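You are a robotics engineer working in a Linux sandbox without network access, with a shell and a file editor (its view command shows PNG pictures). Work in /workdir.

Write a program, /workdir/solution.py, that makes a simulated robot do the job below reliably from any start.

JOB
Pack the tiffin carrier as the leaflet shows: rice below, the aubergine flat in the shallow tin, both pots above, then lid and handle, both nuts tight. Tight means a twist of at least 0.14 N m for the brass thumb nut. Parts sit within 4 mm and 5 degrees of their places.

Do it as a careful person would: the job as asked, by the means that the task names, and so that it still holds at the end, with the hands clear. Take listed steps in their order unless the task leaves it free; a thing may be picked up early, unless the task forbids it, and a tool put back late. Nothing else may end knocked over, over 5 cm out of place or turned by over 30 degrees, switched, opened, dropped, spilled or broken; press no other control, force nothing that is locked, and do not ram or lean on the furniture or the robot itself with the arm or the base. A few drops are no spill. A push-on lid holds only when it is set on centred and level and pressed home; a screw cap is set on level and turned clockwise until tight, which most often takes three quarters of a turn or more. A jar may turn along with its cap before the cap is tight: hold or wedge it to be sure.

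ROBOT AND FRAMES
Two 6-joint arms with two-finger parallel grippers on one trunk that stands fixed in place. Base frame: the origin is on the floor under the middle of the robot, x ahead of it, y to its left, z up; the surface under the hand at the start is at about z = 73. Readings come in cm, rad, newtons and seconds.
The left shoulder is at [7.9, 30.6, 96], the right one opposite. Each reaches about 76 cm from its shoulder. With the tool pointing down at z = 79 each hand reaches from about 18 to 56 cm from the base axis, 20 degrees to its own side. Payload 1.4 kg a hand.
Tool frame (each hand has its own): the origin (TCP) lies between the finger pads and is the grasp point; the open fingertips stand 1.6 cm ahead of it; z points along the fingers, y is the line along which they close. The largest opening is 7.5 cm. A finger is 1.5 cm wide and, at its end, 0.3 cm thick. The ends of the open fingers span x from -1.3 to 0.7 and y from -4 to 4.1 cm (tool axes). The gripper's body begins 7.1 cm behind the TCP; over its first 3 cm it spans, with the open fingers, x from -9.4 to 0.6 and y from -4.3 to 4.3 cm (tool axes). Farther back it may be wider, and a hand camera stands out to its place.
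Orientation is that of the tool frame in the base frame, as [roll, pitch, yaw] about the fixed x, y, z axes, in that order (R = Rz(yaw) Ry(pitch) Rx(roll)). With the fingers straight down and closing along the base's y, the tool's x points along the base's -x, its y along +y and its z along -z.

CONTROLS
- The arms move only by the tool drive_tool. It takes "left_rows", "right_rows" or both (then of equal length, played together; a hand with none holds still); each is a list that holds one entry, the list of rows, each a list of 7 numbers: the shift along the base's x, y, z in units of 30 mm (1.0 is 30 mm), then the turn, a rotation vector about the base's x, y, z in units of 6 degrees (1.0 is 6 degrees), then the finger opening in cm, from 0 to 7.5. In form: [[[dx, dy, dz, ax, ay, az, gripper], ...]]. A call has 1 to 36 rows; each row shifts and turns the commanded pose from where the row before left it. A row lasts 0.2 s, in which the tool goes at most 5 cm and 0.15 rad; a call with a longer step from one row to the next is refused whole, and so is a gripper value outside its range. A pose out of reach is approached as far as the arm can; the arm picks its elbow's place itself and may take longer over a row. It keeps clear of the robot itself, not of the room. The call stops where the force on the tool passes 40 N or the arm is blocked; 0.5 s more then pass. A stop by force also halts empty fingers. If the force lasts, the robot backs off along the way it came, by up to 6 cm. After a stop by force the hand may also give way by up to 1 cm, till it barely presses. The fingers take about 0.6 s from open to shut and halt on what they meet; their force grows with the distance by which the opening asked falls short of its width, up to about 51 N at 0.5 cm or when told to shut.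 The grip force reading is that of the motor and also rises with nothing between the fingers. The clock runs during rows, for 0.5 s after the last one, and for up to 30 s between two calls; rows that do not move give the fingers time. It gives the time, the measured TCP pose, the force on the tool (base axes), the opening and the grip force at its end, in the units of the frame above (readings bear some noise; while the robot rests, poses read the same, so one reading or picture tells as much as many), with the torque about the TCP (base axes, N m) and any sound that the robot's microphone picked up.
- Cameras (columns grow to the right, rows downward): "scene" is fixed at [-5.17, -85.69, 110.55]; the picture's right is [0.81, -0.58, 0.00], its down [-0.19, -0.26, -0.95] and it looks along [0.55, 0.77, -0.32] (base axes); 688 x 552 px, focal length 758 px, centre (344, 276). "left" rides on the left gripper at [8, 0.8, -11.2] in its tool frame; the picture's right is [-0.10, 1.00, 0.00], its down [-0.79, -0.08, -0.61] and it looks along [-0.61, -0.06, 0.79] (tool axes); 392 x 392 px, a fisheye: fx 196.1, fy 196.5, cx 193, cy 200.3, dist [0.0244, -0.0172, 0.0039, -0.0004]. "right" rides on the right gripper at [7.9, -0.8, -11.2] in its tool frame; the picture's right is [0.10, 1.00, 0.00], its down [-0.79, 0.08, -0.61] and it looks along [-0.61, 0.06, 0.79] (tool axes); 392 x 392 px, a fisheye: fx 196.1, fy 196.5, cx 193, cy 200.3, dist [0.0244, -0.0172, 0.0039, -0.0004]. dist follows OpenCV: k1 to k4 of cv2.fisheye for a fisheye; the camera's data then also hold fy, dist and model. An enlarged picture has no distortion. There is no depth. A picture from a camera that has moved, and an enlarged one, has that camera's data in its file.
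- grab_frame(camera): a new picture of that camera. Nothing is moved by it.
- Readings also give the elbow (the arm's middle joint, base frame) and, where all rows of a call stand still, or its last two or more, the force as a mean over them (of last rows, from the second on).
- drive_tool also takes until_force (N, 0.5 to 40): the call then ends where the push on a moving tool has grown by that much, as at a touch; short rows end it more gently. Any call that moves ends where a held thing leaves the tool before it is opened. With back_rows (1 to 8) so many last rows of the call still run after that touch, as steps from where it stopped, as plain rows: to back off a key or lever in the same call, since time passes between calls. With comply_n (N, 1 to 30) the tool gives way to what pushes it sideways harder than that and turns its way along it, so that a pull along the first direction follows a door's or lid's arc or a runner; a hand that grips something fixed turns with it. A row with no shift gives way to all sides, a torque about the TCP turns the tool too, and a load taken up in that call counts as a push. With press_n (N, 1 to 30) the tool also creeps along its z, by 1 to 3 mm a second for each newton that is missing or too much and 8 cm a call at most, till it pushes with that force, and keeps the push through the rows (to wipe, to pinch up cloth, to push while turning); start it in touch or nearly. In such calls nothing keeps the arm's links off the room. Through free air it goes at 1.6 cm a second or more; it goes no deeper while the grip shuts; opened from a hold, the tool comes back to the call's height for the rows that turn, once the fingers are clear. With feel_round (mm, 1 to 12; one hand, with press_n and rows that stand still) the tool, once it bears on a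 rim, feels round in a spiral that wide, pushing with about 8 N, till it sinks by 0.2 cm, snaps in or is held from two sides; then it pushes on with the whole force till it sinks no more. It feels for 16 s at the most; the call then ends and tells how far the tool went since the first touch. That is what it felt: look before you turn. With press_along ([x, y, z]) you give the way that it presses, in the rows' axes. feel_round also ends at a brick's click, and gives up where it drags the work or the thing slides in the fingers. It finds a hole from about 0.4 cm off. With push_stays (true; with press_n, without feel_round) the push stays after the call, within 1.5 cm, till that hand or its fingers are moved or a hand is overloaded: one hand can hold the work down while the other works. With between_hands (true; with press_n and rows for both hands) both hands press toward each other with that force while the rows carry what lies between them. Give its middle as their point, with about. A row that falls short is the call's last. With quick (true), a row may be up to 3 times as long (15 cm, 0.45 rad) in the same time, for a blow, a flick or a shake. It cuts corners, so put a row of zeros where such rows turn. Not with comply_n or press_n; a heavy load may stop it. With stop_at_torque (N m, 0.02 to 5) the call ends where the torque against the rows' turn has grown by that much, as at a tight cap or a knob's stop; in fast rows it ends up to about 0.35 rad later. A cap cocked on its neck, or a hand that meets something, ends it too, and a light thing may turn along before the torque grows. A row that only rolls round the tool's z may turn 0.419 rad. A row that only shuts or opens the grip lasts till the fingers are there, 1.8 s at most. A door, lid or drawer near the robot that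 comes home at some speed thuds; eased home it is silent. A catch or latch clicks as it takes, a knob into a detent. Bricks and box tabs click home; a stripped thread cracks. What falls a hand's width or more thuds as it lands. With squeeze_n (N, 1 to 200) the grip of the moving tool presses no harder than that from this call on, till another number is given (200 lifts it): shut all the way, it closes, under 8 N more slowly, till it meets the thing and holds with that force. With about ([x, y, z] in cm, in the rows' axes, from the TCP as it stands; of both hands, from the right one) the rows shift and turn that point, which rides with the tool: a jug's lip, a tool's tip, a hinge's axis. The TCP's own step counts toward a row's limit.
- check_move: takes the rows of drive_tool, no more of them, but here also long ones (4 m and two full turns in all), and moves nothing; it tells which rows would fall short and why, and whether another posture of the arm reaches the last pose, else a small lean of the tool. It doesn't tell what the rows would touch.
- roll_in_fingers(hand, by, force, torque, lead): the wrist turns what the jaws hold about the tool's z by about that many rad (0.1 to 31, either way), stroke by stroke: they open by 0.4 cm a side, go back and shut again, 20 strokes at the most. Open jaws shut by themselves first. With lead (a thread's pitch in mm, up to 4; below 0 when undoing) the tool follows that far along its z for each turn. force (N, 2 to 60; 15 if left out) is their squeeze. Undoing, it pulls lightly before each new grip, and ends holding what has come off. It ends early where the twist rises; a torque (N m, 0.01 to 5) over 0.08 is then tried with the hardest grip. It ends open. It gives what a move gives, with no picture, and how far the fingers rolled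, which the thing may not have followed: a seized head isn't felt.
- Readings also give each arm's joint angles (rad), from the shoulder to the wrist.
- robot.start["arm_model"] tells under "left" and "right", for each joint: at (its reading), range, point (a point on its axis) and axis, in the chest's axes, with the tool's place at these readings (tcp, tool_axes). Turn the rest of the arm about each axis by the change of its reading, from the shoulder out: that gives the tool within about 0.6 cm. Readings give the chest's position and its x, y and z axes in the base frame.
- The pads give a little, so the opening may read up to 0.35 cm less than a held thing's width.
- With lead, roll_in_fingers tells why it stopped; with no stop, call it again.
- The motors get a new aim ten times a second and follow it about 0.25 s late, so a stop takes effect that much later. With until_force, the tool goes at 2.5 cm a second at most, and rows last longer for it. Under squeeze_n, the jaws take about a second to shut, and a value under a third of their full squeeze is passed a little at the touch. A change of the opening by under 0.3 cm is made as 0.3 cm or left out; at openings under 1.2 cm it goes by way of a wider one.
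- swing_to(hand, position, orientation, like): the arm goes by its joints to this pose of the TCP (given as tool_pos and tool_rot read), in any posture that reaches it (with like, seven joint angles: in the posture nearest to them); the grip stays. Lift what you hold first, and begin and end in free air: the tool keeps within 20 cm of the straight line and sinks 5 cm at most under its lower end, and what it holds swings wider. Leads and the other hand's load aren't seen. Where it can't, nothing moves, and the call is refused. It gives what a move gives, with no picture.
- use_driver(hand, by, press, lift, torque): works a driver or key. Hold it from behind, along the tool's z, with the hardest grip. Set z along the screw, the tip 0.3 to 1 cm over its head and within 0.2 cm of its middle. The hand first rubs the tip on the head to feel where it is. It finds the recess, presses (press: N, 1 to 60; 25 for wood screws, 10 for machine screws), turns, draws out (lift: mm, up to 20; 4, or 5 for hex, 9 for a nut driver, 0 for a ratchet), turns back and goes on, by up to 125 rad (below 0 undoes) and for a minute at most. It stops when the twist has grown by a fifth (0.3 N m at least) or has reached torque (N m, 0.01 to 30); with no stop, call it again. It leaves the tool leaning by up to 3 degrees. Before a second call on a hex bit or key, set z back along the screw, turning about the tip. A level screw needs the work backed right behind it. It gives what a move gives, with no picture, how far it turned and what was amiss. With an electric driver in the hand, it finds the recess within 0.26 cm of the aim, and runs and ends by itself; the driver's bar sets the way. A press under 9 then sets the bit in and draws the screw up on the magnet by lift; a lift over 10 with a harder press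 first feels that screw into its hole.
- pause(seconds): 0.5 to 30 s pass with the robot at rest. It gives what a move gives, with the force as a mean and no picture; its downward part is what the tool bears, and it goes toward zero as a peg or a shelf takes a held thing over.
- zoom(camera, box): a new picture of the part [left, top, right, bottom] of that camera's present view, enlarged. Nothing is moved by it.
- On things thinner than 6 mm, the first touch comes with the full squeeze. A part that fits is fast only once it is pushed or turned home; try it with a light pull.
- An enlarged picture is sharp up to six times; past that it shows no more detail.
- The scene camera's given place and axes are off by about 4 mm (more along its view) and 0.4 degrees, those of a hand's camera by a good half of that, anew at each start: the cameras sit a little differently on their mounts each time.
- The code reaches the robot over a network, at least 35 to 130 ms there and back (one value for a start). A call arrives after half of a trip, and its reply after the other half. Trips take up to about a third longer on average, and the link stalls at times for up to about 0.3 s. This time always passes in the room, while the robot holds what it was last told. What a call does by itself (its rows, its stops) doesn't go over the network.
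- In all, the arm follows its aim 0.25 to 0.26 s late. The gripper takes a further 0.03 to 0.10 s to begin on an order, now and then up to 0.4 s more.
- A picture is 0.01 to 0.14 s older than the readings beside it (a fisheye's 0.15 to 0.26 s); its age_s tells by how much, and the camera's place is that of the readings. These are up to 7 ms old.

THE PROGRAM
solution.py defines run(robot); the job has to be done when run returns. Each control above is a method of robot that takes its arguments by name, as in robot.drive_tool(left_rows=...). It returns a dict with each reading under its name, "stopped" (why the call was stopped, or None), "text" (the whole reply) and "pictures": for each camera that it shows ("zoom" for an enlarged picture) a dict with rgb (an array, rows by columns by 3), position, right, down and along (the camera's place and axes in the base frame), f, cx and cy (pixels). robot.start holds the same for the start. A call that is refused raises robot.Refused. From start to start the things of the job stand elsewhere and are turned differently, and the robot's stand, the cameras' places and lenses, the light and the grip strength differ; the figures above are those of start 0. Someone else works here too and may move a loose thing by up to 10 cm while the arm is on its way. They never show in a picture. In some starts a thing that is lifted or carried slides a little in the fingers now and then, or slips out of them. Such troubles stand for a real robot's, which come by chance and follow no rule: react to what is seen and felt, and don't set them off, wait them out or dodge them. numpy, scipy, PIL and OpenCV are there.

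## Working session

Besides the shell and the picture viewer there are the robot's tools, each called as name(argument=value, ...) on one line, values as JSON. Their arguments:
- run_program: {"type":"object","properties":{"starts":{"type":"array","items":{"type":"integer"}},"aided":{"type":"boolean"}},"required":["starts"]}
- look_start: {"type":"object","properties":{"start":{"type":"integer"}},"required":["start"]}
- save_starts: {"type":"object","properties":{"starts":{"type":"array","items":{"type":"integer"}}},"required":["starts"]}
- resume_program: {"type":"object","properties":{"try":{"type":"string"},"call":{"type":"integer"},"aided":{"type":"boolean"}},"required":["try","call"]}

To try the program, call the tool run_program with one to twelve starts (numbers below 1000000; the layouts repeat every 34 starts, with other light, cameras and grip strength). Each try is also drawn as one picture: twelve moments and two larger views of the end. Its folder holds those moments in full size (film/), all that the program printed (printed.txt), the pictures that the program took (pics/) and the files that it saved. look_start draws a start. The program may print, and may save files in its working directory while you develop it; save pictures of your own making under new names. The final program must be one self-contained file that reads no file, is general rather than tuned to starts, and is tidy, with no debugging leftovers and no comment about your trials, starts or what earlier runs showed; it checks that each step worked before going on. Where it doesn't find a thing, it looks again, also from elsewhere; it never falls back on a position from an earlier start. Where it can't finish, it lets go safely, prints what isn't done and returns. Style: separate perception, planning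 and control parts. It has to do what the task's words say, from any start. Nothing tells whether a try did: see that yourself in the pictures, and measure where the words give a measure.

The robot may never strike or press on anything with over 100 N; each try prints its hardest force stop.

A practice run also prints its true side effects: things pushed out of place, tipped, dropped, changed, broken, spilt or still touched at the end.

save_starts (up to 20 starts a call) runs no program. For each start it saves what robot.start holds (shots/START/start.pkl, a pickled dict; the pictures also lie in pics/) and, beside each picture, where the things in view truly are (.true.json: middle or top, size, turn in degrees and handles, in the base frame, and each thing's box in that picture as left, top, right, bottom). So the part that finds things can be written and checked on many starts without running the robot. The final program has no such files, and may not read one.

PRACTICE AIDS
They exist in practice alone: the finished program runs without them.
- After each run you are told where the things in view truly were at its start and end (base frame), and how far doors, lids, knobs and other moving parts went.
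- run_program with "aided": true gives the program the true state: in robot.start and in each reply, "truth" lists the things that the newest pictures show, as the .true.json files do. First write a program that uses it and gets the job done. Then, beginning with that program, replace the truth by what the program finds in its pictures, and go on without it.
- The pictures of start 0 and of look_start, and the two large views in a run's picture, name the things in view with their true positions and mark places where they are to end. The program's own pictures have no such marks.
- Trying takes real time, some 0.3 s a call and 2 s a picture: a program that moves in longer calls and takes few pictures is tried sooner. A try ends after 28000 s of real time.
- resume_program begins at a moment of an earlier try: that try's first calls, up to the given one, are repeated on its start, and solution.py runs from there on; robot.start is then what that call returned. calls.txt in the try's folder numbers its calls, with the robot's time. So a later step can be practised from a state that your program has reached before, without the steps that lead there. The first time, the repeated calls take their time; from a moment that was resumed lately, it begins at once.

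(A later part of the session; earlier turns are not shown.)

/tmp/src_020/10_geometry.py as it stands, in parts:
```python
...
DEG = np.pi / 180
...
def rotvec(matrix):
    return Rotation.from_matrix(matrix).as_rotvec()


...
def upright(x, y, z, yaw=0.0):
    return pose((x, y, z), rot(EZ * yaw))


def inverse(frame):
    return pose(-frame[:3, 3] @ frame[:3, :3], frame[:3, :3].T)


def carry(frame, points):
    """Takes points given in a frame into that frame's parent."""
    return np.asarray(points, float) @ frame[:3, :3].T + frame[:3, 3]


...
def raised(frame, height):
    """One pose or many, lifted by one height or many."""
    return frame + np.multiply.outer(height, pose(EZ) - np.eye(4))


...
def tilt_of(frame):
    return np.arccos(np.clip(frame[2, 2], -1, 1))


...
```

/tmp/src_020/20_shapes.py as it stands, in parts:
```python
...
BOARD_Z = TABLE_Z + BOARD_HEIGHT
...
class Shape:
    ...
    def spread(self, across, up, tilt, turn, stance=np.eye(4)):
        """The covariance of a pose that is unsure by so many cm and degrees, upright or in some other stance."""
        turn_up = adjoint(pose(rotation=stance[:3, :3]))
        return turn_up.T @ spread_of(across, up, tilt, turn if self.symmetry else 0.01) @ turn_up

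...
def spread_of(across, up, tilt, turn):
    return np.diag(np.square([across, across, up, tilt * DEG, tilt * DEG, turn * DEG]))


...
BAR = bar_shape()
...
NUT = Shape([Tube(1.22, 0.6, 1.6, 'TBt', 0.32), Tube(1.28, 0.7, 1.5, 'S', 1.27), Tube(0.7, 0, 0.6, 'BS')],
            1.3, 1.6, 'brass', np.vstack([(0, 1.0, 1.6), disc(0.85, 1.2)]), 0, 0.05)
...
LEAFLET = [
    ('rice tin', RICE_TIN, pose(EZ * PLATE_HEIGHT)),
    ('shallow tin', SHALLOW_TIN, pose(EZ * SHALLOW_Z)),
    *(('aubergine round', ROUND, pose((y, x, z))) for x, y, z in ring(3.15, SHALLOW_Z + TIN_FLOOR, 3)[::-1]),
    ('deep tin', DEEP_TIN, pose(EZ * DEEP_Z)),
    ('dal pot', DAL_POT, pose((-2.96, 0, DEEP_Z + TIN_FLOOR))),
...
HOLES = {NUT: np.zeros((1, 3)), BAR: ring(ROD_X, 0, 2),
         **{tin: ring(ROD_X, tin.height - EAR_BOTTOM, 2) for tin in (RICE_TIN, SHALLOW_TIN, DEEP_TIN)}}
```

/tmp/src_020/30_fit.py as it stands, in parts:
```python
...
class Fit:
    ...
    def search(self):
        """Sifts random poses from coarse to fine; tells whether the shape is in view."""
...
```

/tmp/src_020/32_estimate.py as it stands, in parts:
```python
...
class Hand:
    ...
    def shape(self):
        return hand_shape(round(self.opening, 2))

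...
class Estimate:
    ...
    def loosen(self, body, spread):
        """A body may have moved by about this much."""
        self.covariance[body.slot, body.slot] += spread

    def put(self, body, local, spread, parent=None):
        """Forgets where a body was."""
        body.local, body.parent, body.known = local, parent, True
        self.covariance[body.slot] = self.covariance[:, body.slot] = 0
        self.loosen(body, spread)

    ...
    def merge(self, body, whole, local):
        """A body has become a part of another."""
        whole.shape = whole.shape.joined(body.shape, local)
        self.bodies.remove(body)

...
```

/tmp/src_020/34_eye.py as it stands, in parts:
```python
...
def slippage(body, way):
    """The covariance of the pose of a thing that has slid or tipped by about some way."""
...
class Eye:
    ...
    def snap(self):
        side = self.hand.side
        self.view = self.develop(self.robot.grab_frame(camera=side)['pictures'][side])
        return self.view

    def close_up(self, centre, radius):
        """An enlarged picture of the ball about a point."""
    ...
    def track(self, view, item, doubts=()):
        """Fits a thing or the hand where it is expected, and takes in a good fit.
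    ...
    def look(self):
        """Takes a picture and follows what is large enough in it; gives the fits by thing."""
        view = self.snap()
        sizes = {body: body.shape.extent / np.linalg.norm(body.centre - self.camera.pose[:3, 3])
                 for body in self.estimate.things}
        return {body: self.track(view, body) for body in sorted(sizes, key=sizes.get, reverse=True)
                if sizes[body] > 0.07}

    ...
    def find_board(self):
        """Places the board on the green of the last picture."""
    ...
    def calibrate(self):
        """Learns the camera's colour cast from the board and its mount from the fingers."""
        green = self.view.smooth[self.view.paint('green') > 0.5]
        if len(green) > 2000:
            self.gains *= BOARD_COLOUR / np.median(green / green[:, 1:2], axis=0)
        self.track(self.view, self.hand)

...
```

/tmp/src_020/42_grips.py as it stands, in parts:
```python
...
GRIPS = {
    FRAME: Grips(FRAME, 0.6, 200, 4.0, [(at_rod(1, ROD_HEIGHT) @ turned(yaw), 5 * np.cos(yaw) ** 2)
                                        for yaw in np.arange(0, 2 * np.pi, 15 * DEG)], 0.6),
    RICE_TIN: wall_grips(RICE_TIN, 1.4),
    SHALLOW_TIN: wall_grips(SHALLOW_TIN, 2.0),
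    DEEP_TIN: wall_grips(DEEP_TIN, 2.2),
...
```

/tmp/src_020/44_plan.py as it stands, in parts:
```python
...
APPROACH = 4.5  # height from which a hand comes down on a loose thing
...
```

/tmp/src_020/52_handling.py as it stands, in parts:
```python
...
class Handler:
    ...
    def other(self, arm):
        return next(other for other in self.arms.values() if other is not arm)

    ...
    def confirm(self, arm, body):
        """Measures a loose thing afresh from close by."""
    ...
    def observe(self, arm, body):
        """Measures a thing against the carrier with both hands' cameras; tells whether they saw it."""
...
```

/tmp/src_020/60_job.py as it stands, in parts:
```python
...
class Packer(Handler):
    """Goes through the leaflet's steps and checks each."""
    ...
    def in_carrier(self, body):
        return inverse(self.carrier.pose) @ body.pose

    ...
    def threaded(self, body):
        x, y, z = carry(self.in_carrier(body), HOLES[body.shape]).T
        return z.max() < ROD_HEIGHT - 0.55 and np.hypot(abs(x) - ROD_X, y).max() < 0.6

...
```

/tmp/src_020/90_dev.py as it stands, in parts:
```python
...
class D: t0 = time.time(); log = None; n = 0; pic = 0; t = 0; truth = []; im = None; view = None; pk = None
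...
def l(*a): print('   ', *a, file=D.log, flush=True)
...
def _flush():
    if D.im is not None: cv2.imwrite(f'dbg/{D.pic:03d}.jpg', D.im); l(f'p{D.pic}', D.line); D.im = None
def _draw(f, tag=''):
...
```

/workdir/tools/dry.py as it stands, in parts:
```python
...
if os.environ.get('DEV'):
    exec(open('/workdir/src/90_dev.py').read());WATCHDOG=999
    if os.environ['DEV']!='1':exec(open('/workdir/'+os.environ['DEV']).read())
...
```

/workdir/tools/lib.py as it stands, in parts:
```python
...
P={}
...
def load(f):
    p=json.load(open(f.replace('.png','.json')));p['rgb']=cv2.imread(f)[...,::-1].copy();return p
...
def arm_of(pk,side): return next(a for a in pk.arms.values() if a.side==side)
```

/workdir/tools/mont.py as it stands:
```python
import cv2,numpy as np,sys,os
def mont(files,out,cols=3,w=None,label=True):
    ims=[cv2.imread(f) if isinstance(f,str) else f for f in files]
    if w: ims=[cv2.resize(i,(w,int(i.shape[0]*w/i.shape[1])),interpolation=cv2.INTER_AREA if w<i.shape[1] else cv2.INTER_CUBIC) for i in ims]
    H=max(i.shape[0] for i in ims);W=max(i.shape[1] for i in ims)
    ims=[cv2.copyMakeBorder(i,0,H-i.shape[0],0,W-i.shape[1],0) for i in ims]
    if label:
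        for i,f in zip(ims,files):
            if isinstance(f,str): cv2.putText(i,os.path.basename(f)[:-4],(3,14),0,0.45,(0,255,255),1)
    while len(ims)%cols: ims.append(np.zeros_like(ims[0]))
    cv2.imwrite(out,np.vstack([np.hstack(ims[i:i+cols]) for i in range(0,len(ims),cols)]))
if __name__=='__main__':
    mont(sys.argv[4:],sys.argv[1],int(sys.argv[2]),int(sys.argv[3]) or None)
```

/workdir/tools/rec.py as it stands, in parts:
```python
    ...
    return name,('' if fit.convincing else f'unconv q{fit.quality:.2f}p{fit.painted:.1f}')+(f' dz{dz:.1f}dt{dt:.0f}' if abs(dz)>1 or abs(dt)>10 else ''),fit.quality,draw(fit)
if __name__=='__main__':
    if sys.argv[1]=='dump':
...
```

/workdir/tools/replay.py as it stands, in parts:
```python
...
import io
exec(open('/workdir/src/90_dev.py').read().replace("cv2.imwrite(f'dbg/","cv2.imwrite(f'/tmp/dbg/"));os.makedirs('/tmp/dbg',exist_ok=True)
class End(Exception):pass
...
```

View /workdir/pics/m.jpg

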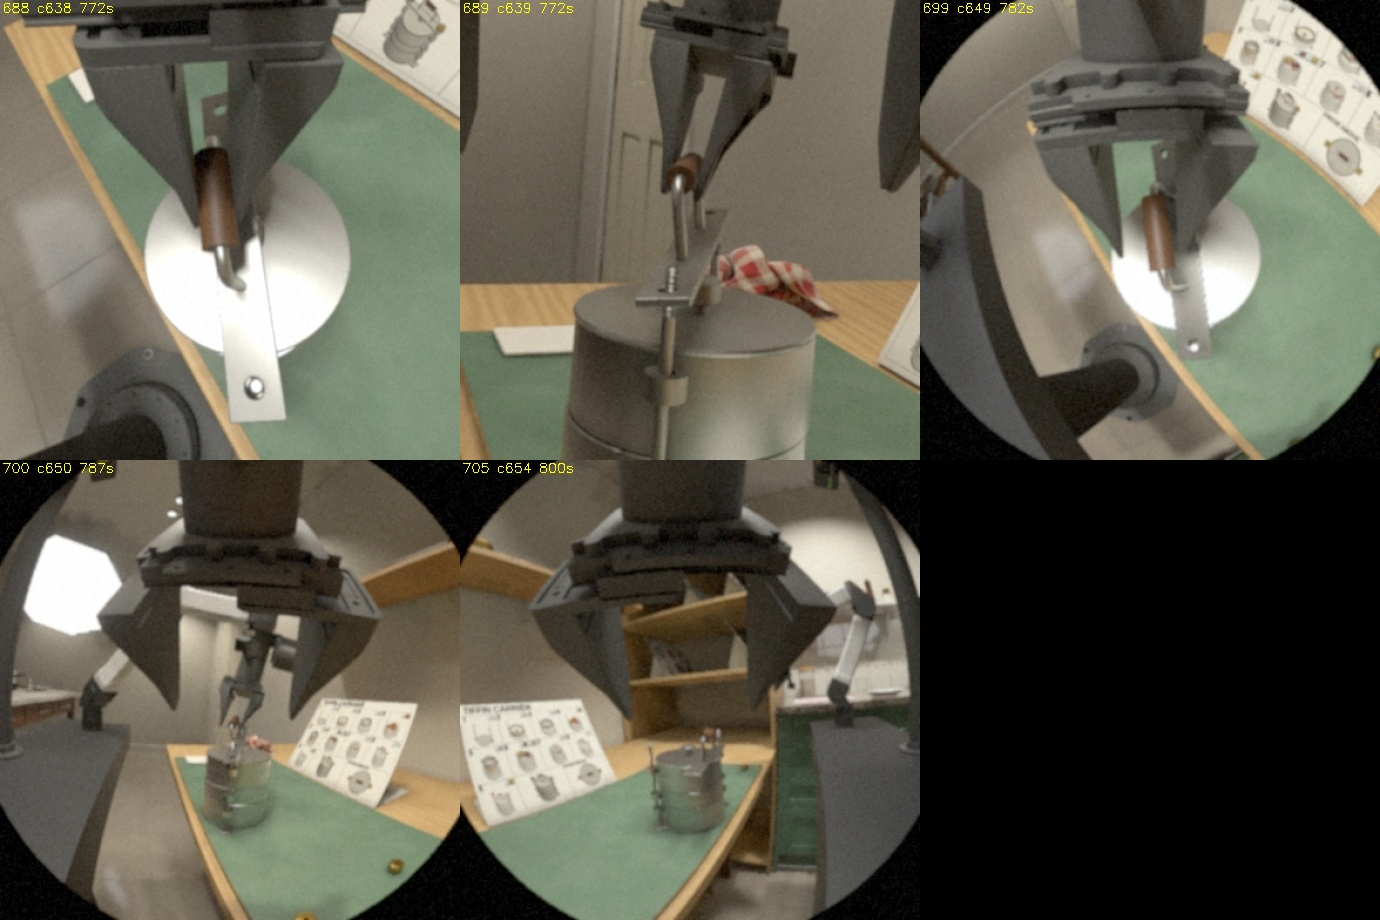

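save_starts(starts=[1055,1043,1037,1046,1031])

```text
shots/1055: start.pkl, pics/000_scene.true.json, pics/000_right.true.json, pics/000_left.true.json
shots/1043: start.pkl, pics/000_scene.true.json, pics/000_right.true.json, pics/000_left.true.json
shots/1037: start.pkl, pics/000_scene.true.json, pics/000_right.true.json, pics/000_left.true.json
shots/1046: start.pkl, pics/000_scene.true.json, pics/000_right.true.json, pics/000_left.true.json
shots/1031: start.pkl, pics/000_scene.true.json, pics/000_right.true.json, pics/000_left.true.json
```

```bash
cd /workdir && cat tools/lib.py | cut -c1-200
```

```text
import sys,os,glob,pickle,json,time
os.environ['OMP_NUM_THREADS']='1';os.environ['OPENBLAS_NUM_THREADS']='1'
sys.path.insert(0,'/workdir/tools')
from mont import mont
P={}
for _f in sorted(glob.glob('/workdir/src/[0-8]*.py')): exec(compile(open(_f).read(),_f,'exec'))
np.set_printoptions(suppress=True,linewidth=200,precision=2)
SH={'frame':FRAME,'rice':RICE_TIN,'shallow':SHALLOW_TIN,'deep':DEEP_TIN,'round':ROUND,'dal':DAL_POT,'chutney':CHUTNEY_POT,'lid':LID,'bar':BAR,'nut':NUT,'platter':PLATTER,'board':BOARD}
def shape_of(name):
    for k,v in SH.items():
        if k in name.split(): return v
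def true_pose(t):
    s=shape_of(t['name']);c=t['centre']
    return upright(c[0],c[1],(c[2]-s.height/2) if t['tilt'] else t['foot_top_z'][0],(t['yaw']+(90 if s in(BOARD,PLATTER) else 0))*DEG)
def draw(fit,k=1,im=None):
    v=fit.view
    if im is None:im=cv2.resize((255*(v.rgb[...,::-1]/255)**.7).astype('u1'),None,fx=k,fy=k,interpolation=cv2.INTER_CUBIC)
    tr=fit.trace()
    if tr:
        d,w=tr.offsets(2.5)
        for u,a,b in zip(tr.pixels,d,w):
            cv2.circle(im,tuple((((u+.5)*k-.5)*16).round().astype(int).tolist()),14,(255,255,0) if b>0 and abs(a)<1.5 else (255,0,255),-1,cv2.LINE_AA,4)
    return im
def read_pose(r,s): return pose(r[s+'_tool_pos'],Rotation.from_euler('xyz',r[s+'_tool_rot']).as_matrix())
def load(f):
    p=json.load(open(f.replace('.png','.json')));p['rgb']=cv2.imread(f)[...,::-1].copy();return p
def ortho(v,cam,o,ex,ey,w,h,s):
    u=np.arange(w[0],w[1],1/s);vv=np.arange(h[1],h[0],-1/s);U,V=np.meshgrid(u,vv)
    X=np.array(o)+U[...,None]*ex+V[...,None]*ey;q=v.project(carry(inverse(cam),X))[0].astype('f')
    return cv2.remap(v.rgb[...,::-1].copy(),q[...,0],q[...,1],cv2.INTER_CUBIC)
def grid(im,w,h,s,g=.5):
    im=(255*(im/255)**g).astype('u1');o=im.copy()
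    for u in range(int(np.ceil(w[0])),int(w[1])+1):x=int(round((u-w[0])*s));cv2.line(o,(x,0),(x,9999),(255,255,0));cv2.putText(im,str(u),(x+2,12),0,.4,(0,0,255))
    for u in range(int(np.ceil(h[0])),int(h[1])+1):y=int(round((h[1]-u)*s));cv2.line(o,(0,y),(9999,y),(255,255,0));cv2.putText(im,str(u),(2,y-2),0,.4,(0,0,255))
    return cv2.addWeighted(im,.7,o,.3,0)
def calls(run,start):
    f=open(f'/workdir/runs/{int(run):03d}_start{start}/calls.pkl','rb');st=pickle.load(f);out=[]
    for _ in range(100000):
        try:out.append(pickle.load(f))
        except Exception:break
    return st,out
def picture(c):
    p=dict(list(c[2]['pictures'].values())[0]);p['rgb']=cv2.imdecode(p['rgb'],1);return p
def commands(st,cs,side):
    "(call, commanded pose, reading, rows, reply)"
    T=read_pose(st,side);out=[]
    for i,(n,k,r) in enumerate(cs):
        if side+'_rows' in k:
            rows=np.array(k[side+'_rows'][0]);T=T.copy()
            for x in rows:T[:3,3]+=x[:3]*3;T[:3,:3]=rot(x[3:6]*6*DEG)@T[:3,:3]
            if r['stopped']:T=read_pose(r,side)
            out.append((i+1,T,read_pose(r,side),rows,r))
    return out
class _U(pickle.Unpickler):
    def persistent_load(s, k): return None if k == 'robot' else globals()[k[1:]] if k[0] == 'G' else SH[k]
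def state(run,start,call): return _U(open(f'/workdir/runs/{int(run):03d}_start{start}/state_{call}.pkl','rb')).load()
def states(run,start): return sorted(int(f.split('_')[-1][:-4]) for f in glob.glob(f'/workdir/runs/{int(run):03d}_start{start}/state_*.pkl'))
def pics(cs): return {k+1:c for k,c in enumerate([(*c,i+1) for i,c in enumerate(cs) if c[2].get('pictures')])}
def arm_of(pk,side): return next(a for a in pk.arms.values() if a.side==side)
```

```bash
cd /workdir && cat > tools/blind.py <<'EOF'
# perception-only replay of one insertion of a final (log-less) run
from lib import *
import io
exec(open('/workdir/src/90_dev.py').read().replace("cv2.imwrite(f'dbg/","cv2.imwrite(f'/tmp/dbg/"));os.makedirs('/tmp/dbg',exist_ok=True)
class Feed:
    class Refused(Exception):pass
    def __init__(s,run,st):
        s.start=pickle.load(open(f'/workdir/shots/{st}/start.pkl','rb'));s.n=0
        s.f={int(os.path.basename(f).split('_')[0]):f for f in glob.glob(f'/workdir/runs/{run:03d}_start{st}/pics/*.png')}
    def nxt(s):return min(k for k in s.f if k>s.n)
    def side(s):return s.f[s.nxt()].split('_')[-1][:-4]
    def grab_frame(s,camera,box=None):
        _flush();assert s.side()==('zoom' if box else camera),(s.nxt(),camera,box);D.pic=D.n=s.n=s.nxt();return {'pictures':{'zoom' if box else camera:load(s.f[s.n])}}
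    zoom=grab_frame
def stage(run,st,index,car,first,at=None):
    "first: number of the first fisheye of the pick"
    D.log=io.StringIO();D.im=None;r=Feed(run,st);pk=Packer(r);E=pk.estimate
    for _ in range(6):
        e=arm_of(pk,r.side()).eye;e.look();e.calibrate();E.board.known or e.find_board()
    E.put(pk.carrier,upright(car[0],car[1],BOARD_Z,car[2]*DEG),spread_of(.7,.02,.05,3))
    for b,(n,sh,g) in zip(list(pk.loose),LEAFLET[:index]):
        if sh is NUT:E.bodies.remove(b)
        elif sh is BAR:E.put(b,g.copy(),spread_of(.1,.05,1,1),pk.carrier)
        else:E.merge(b,pk.carrier,g)
        pk.loose.remove(b)
    for k in [k for k in sorted(r.f) if 'zoom' not in r.f[k] and k<first][-1:]:
        r.n=k-1;a=arm_of(pk,r.side())
        for _ in range(2):
            r.n=k-1;a.eye.look()
            for e in (a.eye,pk.other(a).eye):
                if r.side()=='zoom':e.track(e.close_up(pk.carrier.centre,9),pk.carrier)
    r.n=first-1;arm=arm_of(pk,r.side());b=pk.loose[0];gr=GRIPS[b.kind]
    arm.eye.snap();r.n=first-1;G=gr.poses.reshape(-1,4,4);P=[raised(arm.hand.pose,-APPROACH)@inverse(g) for g in G];k=np.argmin([tilt_of(p) for p in P]) if at is None else at
    E.put(b,P[k],b.shape.spread(.4,.3,2,3));pk.confirm(arm,b);pk.confirm(arm,b)
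    E.put(b,inverse(G[k]),b.shape.spread(.05,.05,.5,.5),arm.hand);arm.hand.opening=gr.width;pk.other(arm).hand.opening=7.5
    return pk,arm,b,r
def show(pat='obs|UNSEEN|confirm|SETB|THR'):
    _flush()
    for q in D.log.getvalue().split('\n'):
        if re.search(pat,q):print(re.sub(r' p\d+ t\d+ w\d+ u\d+','',re.sub(' +',' ',q)))
CASES={'1055':(20,1055,9,(39.6,4.6,-121),626,'oooLoooo'.replace('oooLoooo','oooLooooLo')),
       '1043':(20,1043,11,(36.2,6.8,-120),762,'ooopoFo'),
       '1037':(20,1037,11,(30.9,-3.5,-33),829,'ooopoFoooopoFooo')}
if __name__=='__main__':
  for c in sys.argv[1:]:
    *a,ops=CASES[c];pk,arm,b,r=stage(*a);E=pk.estimate
    new=hasattr(pk,'jarred')
    if new:E.loosen(b,slippage(b,0.25))
    else:E.loosen(b,b.shape.spread(0.15,0.1,1 if b.shape is NUT else 3,3))
    for o in ops:
        if o=='o':
            if r.side()!=arm.side:pk.other(arm).eye.look()
            pk.observe(arm,b);l('THR',pk.threaded(b),carry(pk.in_carrier(b),HOLES[b.shape]).round(2).tolist(),'hand',(rotvec(b.local[:3,:3]@b0[:3,:3].T)/DEG).round() if (b0:=globals().get('b0',b.local)) is not None else '')
        elif new:pk.jarred(b,o=='F')
        elif o=='F':E.loosen(pk.carrier,spread_of(.7,.005,.02,5))
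        else:
            if o=='L':E.loosen(b,b.shape.spread(.15,.15,3,1))
            E.loosen(pk.carrier,spread_of(.15,.005,.02,1))
    del b0;print(c);show(os.environ.get('S','obs|UNSEEN|confirm|SETB|THR'))
EOF
ls runs/020_start1055/pics/6[12]*.png runs/020_start1043/pics/7[56]*.png runs/020_start1037/pics/8[23]*.png | sed 's/.*pics.//' | tr '\n' ' '; S='obs|UNSE|conf|THR|^ +p6[3-9]' timeout 200 python3 tools/blind.py 1055 2>&1 | tail -60 | cut -c1-170
```

```text
820_right.png 824_right.png 825_zoom.png 826_zoom.png 829_right.png 830_zoom.png 832_right.png 833_zoom.png 754_left.png 755_zoom.png 756_zoom.png 760_left.png 762_right.png 763_zoom.png 765_right.png 766_zoom.png 610_left.png 611_zoom.png 612_zoom.png 621_left.png 622_zoom.png 623_zoom.png 626_left.png 627_zoom.png 629_left.png Traceback (most recent call last):
  File "/workdir/tools/blind.py", line 52, in <module>
    if r.side()!=arm.side:pk.other(arm).eye.look()
                          ~~~~~~~~~~~~~~~~~~~~~~^^
  File "/workdir/src/34_eye.py", line 153, in look
    view = self.snap()
  File "/workdir/src/34_eye.py", line 106, in snap
    self.view = self.develop(self.robot.grab_frame(camera=side)['pictures'][side])
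                             ~~~~~~~~~~~~~~~~~~~~~^^^^^^^^^^^^^
  File "/workdir/tools/blind.py", line 13, in grab_frame
    _flush();assert s.side()==('zoom' if box else camera),(s.nxt(),camera,box);D.pic=D.n=s.n=s.nxt();return {'pictures':{'zoom' if box else camera:load(s.f[s.n])}}
                    ^^^^^^^^^^^^^^^^^^^^^^^^^^^^^^^^^^^^^
AssertionError: (638, 'right', None)
```

```bash
cd /workdir && sed -i 's/^            pk.observe(arm,b);l(/            n=r.n;arm.eye.snap();r.n=n;pk.observe(arm,b);l(/' tools/blind.py && S='obs|UNSE|conf|THR|^ +p6[3-9]' timeout 200 python3 tools/blind.py 1055 2>&1 | tail -60 | cut -c1-150 | sed 's/boar[^ ]* [^ ]* //;s/plat[^ ]* [^ ]* //'; python3 tools/mont.py pics/m.jpg 3 480 /tmp/dbg/{650,651,657,688,689,679}.jpg
```

```text
1055
[c627] confirm bar [48.1 28.3 77. ] t0
[c630] confirm bar [48.2 28.2 77. ] t1
 p630 bar 72 
 p636 bar 57 fram 69s30 
 p637 fram 76 bar 66 
[c638] obs bar rel [-0.24 0.38 19.02] ax[-0.9 -2. ] y-1.6 sd[0.03 0.03 0.08]
 THR False [[-7.63, 0.6, 18.9], [7.16, 0.17, 19.13]] hand [0. 0. 0.]
 p638 fram! 29v27p100 bar! 25v95p0 
 p640 bar 50 fram 89 
 p641 fram 91 bar 69 
[c642] obs bar rel [ 0.12 -0.04 18.43] ax[-0.4 -0.4] y-1.0 sd[0.03 0.03 0.07]
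 THR False [[-7.28, 0.09, 18.38], [7.52, -0.18, 18.48]] hand [-0. -0. -0.]
 p642 fram! 32v32p100 bar! 27v95p0 
 p649 bar 53 fram 94 
 p650 fram 94 bar 67 
[c651] obs bar rel [ 0.13 -0.07 17.86] ax[-0.1 -0.1] y-1.0 sd[0.03 0.02 0.06]
 THR False [[-7.27, 0.07, 17.84], [7.53, -0.2, 17.88]] hand [-0. -1. -0.]
 p651 fram! 25v35p100 bar! 27v92p0 
 p655 bar! 24s23v75p24 fram 57 
 p656 fram 56 bar 59 
[c657] obs bar rel [ 0.28 -0.44 16.97] ax[ 2. -4.8] y-0.6 sd[0.03 0.03 0.07]
 THR False [[-7.12, -0.36, 17.24], [7.67, -0.52, 16.7]] hand [ 6. -4. 2.]
 p657 fram! 25v43p100 bar! 28v97p0 
 p659 bar 52 fram 67 
 p660 fram 67 bar 53 
[c661] obs bar rel [-0.03 0.95 18.64] ax[ 2.9 -7. ] y-0.3 sd[0.03 0.02 0.06]
 THR False [[-7.42, 0.98, 19.02], [7.36, 0.92, 18.26]] hand [ 6. -4. 2.]
 p661 fram! 27v31p100 bar! 27s12v91p0 
 p668 bar 50 fram 81 
 p669 fram 84 bar 52 
[c670] obs bar rel [ 0.23 -0.31 17.13] ax[ 6.1 -1.8] y1.1 sd[0.02 0.02 0.06]
 THR False [[-7.13, -0.46, 17.92], [7.59, -0.17, 16.34]] hand [ 7. -4. 2.]
 p670 fram! 22v44p100 bar! 29v96p0 
 p677 bar 52 fram 81 
 p678 fram 80 bar 50 
[c679] obs bar rel [ 0.22 -0.35 16.72] ax[ 6.2 -1.8] y1.4 sd[0.02 0.02 0.06]
 THR False [[-7.13, -0.53, 17.51], [7.58, -0.16, 15.92]] hand [ 7. -4. 2.]
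 p679 fram! 25v45p100 bar! 31v97p0 
 p687 bar 58 fram 81 
 p688 fram 80 bar 65 
[c689] obs bar rel [ 0.15 -0.36 16.45] ax[ 5.3 -8. ] y1.9 sd[0.02 0.02 0.05]
 THR False [[-7.22, -0.61, 17.1], [7.52, -0.11, 15.8]] hand [14. -3. 3.]
 p689 fram! 25v45p100 bar! 34v92p0 
```

View /workdir/pics/m.jpg

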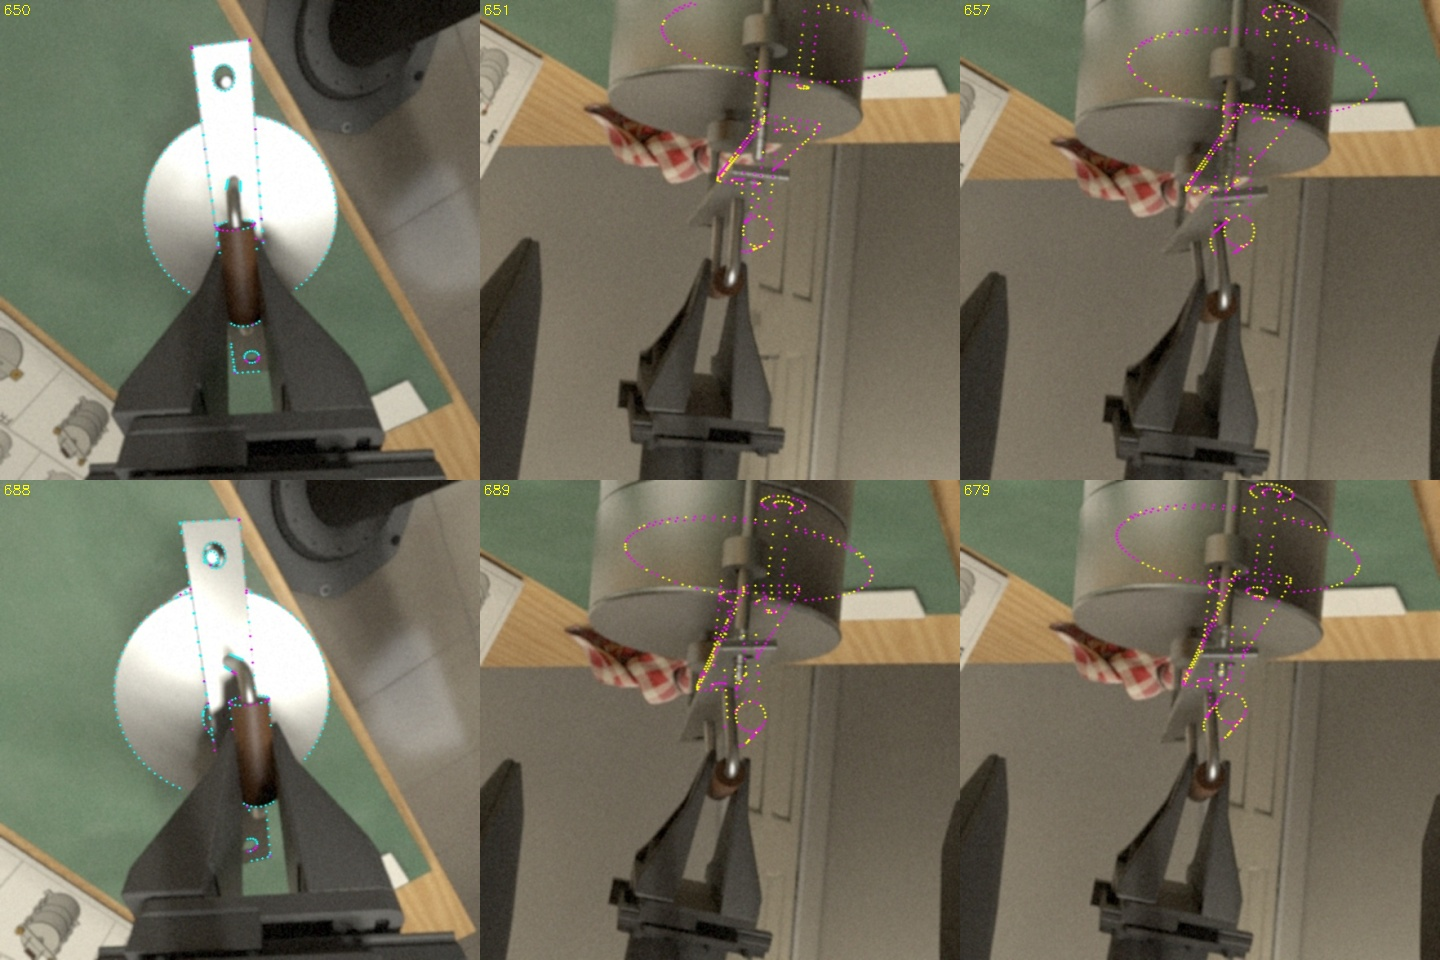

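```bash
cd /workdir; wc -l src/*; cat src/60_job.py
```

```text
   234 src/10_geometry.py
   198 src/20_shapes.py
   342 src/30_fit.py
   220 src/32_estimate.py
   309 src/34_eye.py
    55 src/40_kinematics.py
   139 src/42_grips.py
   338 src/44_plan.py
   126 src/50_arm.py
   235 src/52_handling.py
   278 src/60_job.py
   116 src/90_dev.py
  2590 total
# =============================================================================
# The job
# =============================================================================

ATTEMPTS = 8
PATIENCE = 3000.0  # s after which nothing is tried again
STROKES = 36
OVER_NUT = 2.0  # height at which the fingers pass clear of a nut
STROKE_SPEED, LAST_STEP = 0.25, 0.05  # rad a row
TIGHT, TORQUE_DOUBT = 0.14, 0.08  # N m


class Packer(Handler):
    """Goes through the leaflet's steps and checks each."""

    def __init__(self, robot):
        super().__init__(robot)
        self.loose = [self.estimate.add(name, shape) for name, shape, _ in LEAFLET]
        self.packed = []
        self.site = None
        self.facing = np.eye(4)  # the frame looks the same both ways round

    def persist(self, step, *arguments):
        """Repeats a step until it reports that it is done."""
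        setback = None
        for _ in range(ATTEMPTS):
            try:
                if setback:
                    self.recover()
                if step(*arguments):
                    return
            except Setback as error:
                setback = error
                if max(arm.time for arm in self.arms.values()) > PATIENCE:
                    break
                print(f'Trying again: {setback}')
        raise Failure(setback or 'it took too many moves')

    def in_carrier(self, body):
        return inverse(self.carrier.pose) @ body.pose

    def set_up(self):
        """Brings the frame to where both hands can work above its rods, unless it is there."""
        self.search([self.carrier], self.carrier.centre)
        if self.site is not None and apart(self.site, self.carrier.pose) < 3:
            return
        site, in_way = self.planner.site(zip(self.loose, (goal for _, _, goal in LEAFLET[len(self.packed):])))
        self.planner.watch(site)
        if not np.allclose(abs(inverse(site) @ self.carrier.pose), np.eye(4), atol=0.01):
            for body in in_way:
                self.persist(self.clear_away, body, site)
            self.persist(self.move_frame, site)
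        self.site = self.carrier.pose
        if not self.packed:
            self.facing = turned(0 if site[:3, 0] @ self.site[:3, 0] > 0 else np.pi)

    def clear_away(self, body, site):
        self.search([body], body.centre)
        self.shift(body, self.planner.parking(body, None, site))
        return True

    def move_frame(self, site):
        frame, planner = self.carrier, self.planner
        self.search([frame], frame.centre)
        self.shift(frame, cheapest(planner.setting_down(hand, frame, [site], planner.pick_costs(hand, frame))[0]
                                   for hand in self.arms))
        return True

    def pack(self, shape, goal):
        """Puts a thing of some shape into its place, or brings it a move nearer to that."""
        bodies = [body for body in self.loose if body.shape is shape]
        for body in bodies:
            self.search([body], body.centre)
        self.set_up()
        for body in bodies:
            if tilt_of(body.pose) > TOPPLED:
                self.shift(body, self.planner.righting(body))
                return False
        goal = self.planner.roomiest(shape, self.facing @ goal)
        askew = [body for body in bodies if self.on_carrier(body)]
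        plan = self.planner.reseating if askew else self.planner.packing
        moves = {body: cheapest(plan(hand, body, goal) for hand in self.arms) for body in askew or bodies}
        body = min(moves, key=lambda body: moves[body].cost)
        move = moves[body]
        parking = self.planner.parking(body, goal) if move.cost > DETOUR + 2 else NO_MOVE
        if min(move.cost, parking.cost) > BRUSH and tilt_of(body.pose) > 5 * DEG:
            parking = cheapest([parking, self.planner.righting(body)])
        if parking.cost + DETOUR < move.cost:
            self.shift(body, parking)
            return False
        self.pick(body, move, 0.8 if askew else 2.5)
        self.insert(self.arms[move.hand], body, move.goal)
        if shape is NUT:
            self.estimate.put(body, goal.copy(), NUT.spread(0.02, 0.1, 0.1, 0), self.carrier)
        elif shape is BAR:
            self.estimate.hand_over(body, self.carrier)
        else:
            self.estimate.merge(body, self.carrier, levelled(self.in_carrier(body), goal[2, 3]))
        self.loose.remove(body)
        self.packed.append(body)
        return True

    def aim(self, body, goal, height):
        """The tool's pose with a held thing so high above its place, and the point of the tool that counts."""
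        return (self.carrier.pose @ raised(goal, height) @ inverse(body.local),
                carry(body.local, np.mean(HOLES.get(body.shape, [TCP]), axis=0)))

    def line_up(self, arm, body, goal, height, tolerance):
        target, centre = self.aim(body, goal, height)
        arm.settle(target, tolerance, centre, ROD_X if body.shape.symmetry else 0)

    def lower(self, arm, body, goal, height, speed):
        target, centre = self.aim(body, goal, height)
        arm.approach(target, speed, centre)

    def hover(self, arm, body, goal, entry):
        """Lines a held thing up just above the height at which it first meets the carrier."""
        for height, tolerance in ((1.2, 0.15), (0.5, 0.08)):
            self.line_up(arm, body, goal, entry + height, tolerance)
            if not (self.observe(arm, body) and self.carrier_seen):
                raise Setback(f'the {body.name} is not to be seen above the frame')
        self.line_up(arm, body, goal, entry + 0.3, 0.1 if body.shape is NUT else 0.05)

    def threaded(self, body):
        x, y, z = carry(self.in_carrier(body), HOLES[body.shape]).T
        return z.max() < ROD_HEIGHT - 0.55 and np.hypot(abs(x) - ROD_X, y).max() < 0.6

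    def thread(self, arm, body, goal):
        """Gets a part's holes over the tips of the rods."""
        entry = ROD_HEIGHT - goal[2, 3] - HOLES[body.shape][0, 2]
        for _ in range(4):
            self.hover(arm, body, goal, entry)
            if body.shape is NUT:
                arm.press()
            else:
                self.lower(arm, body, goal, entry - 1.2, SLOW / 2)
                self.estimate.loosen(body, body.shape.spread(0.15, 0.15, 3, 1))
            self.estimate.loosen(self.carrier, spread_of(0.15, 0.005, 0.02, 1))
            if self.observe(arm, body) and self.threaded(body):
                return
            if body.shape is NUT:
                arm.press(feel_round=5)
                self.estimate.loosen(self.carrier, spread_of(0.7, 0.005, 0.02, 5))
                if self.observe(arm, body) and self.threaded(body):
                    return
            arm.follow([raised(arm.hand.pose, 2.5)], SLOW)
            self.observe(arm, body)
        raise Setback(f'the {body.name} does not go over the rods')

    def insert(self, arm, body, goal):
        """Brings a held part into its place, lets go and checks how it sits."""
        rise = OVER_RODS - goal[2, 3]
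        from_afar = apart(self.in_carrier(body), goal) > 1.5
        if from_afar:
            self.reach(arm, self.aim(body, goal, rise)[0])
        self.observe(arm, body)
        if not self.carrier_seen:
            raise Setback('the frame is not where it was')
        if from_afar:
            self.line_up(arm, body, goal, rise - 0.3, 0.3)
        if body.shape not in HOLES:
            self.hover(arm, body, goal, self.carrier.shape.face[0, 2] - goal[2, 3])
        elif not self.threaded(body):
            self.thread(arm, body, goal)
        if self.in_carrier(body)[2, 3] > goal[2, 3] + 2:
            self.lower(arm, body, goal, 0.9, 1.5 * SLOW)
            self.observe(arm, body)
        if body.shape is not NUT:
            self.line_up(arm, body, goal, 0.5, 0.1)
            self.lower(arm, body, goal, -0.15, SLOW / 2)
        self.release(arm, body, max(rise, 3))
        self.estimate.loosen(self.carrier, spread_of(0.2, 0.005, 0.02, 1))
        self.estimate.loosen(body, body.shape.spread(0.2, 0.2, 2, 1))
        body.known = self.observe(arm, body)
        if not (body.known and self.sits(body, goal)):
            raise Setback(f'the {body.name} does not sit right')

    def sits(self, body, goal):
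        place = self.in_carrier(body)
        if body.shape is NUT:
            return self.threaded(body)
        return (apart(place, goal) < (0.7 if body.shape is ROUND else 0.38)
                and -0.7 < place[2, 3] - goal[2, 3] < 0.35 and tilt_of(place) < (7 if body.shape is ROUND else 4) * DEG)

    def screw_down(self, nut):
        """Runs a nut down its rod, stroke by stroke, and tightens it."""
        self.search([self.carrier], self.carrier.centre)
        move, grips = cheapest(self.planner.stroke(hand, nut) for hand in self.arms), GRIPS[NUT]
        if not np.isfinite(move.cost):
            raise Setback('the nut is out of reach')
        arm, idling, home, tight = self.arms[move.hand], [0.08], False, False
        arm.grip(grips.narrow)
        self.reach(arm, raised(nut.pose @ move.grip, 2.5))
        self.check_nut(arm, nut)
        for _ in range(STROKES):
            self.pinch_nut(arm, nut, move.grip, 200 if home else grips.squeeze)
            start, stroke = heading(arm.hand, arm.hand.pose), arm.turning(nut.pose, move.goal, STROKE_SPEED)
            if home:
                free, tight = False, self.tighten(arm, nut, move.goal, np.median(idling))
            else:
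                free = not arm.swivel(stroke, stop_at_torque=0.12)
                idling += [arm.torque] * free
            home, angle = not (home or free), start - heading(arm.hand, arm.hand.pose)
            nut.local[2, 3] = max(nut.local[2, 3] - PITCH * angle / (2 * np.pi), ROD_HEIGHT - NUT_HOME)
            if not self.holds(arm, nut):
                raise Setback('the fingers slid off the nut')
            arm.grip(grips.narrow)
            # Low down, the open fingers would catch the handle on their way back.
            arm.follow([raised(arm.hand.pose, OVER_NUT)], CAREFUL, rest=3 * tight)
            self.estimate.loosen(self.carrier, spread_of(0.2, 0.005, 0.02, 1.5) * (1 if free else 9))
            self.estimate.loosen(nut, NUT.spread(0, 0.3 if tight else 0.03, 0, 0))
            if tight:
                break
            arm.swivel(-stroke[::-1] if free else arm.turning(arm.hand.pose @ inverse(move.grip), -angle, STROKE_SPEED))
            fits = arm.eye.look()
            if not all(body in fits and fits[body].good for body in (nut, self.carrier)):
                self.check_nut(arm, nut)
        self.check_nut(arm, nut)
        if not tight or nut.local[2, 3] > ROD_HEIGHT - NUT_HOME + 0.35:
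            raise Setback('the nut is not tight')
        return True

    def check_nut(self, arm, nut):
        if not (self.observe(arm, nut) and self.carrier_seen):
            self.carrier_seen = False
            raise Setback('the nut is not where it was')

    def pinch_nut(self, arm, nut, grip, squeeze):
        for height, tolerance in ((OVER_NUT, 0.3), (0, 0.15)):
            if arm.settle(raised(nut.pose @ grip, height), tolerance, carry(inverse(grip), EZ), 0, 4) > 0.5:
                raise Setback('the fingers did not get round the nut')
        arm.grip(0.0, squeeze)
        if not self.holds(arm, nut):
            raise Setback('the fingers missed the nut')

    def tighten(self, arm, nut, angle, idling):
        """Turns a nut on in small steps; tells whether it resisted enough before it took the carrier along."""
        yaw, torques = yaw_of(self.carrier.pose), [0.0]
        for _ in range(min(int(angle / LAST_STEP), 16)):
            if arm.swivel(arm.turning(nut.pose, LAST_STEP, LAST_STEP)):
                break
            torques.append(arm.torque - idling)
            if min(torques[-2:]) > TIGHT and np.mean(torques[-2:]) > TIGHT + TORQUE_DOUBT:
                return True
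            if len(torques) % 4 == 0:
                self.estimate.loosen(self.carrier, spread_of(0.5, 0.005, 0.02, 4))
                arm.eye.look()
                if wrap(yaw - yaw_of(self.carrier.pose)) > 5 * DEG:
                    return np.mean(torques[-2:]) > TIGHT
        return False

    def stand_clear(self):
        for arm in self.arms.values():
            self.rest(arm)
        return True

    def give_up(self):
        """Sets down what is held, as far as that can be done, and takes the hands away."""
        with contextlib.suppress(Failure):
            self.persist(lambda: self.recover() or self.stand_clear())


def run(robot):
    packer = Packer(robot)
    to_do = [name for name, _, _ in LEAFLET]
    try:
        packer.persist(packer.get_bearings)
        packer.search([packer.carrier, *packer.loose])
        for _, shape, goal in LEAFLET:
            packer.persist(packer.pack, shape, goal)
            if shape is NUT:
                packer.persist(packer.screw_down, packer.packed[-1])
            to_do.pop(0)
        packer.persist(packer.stand_clear)
        print('The carrier is packed, and both nuts are tight.')
    except (Failure, robot.Refused) as failure:
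        packer.give_up()
        print(f'Gave up ({failure}). Not done: {", ".join(to_do) or "taking the hands away"}.')
```

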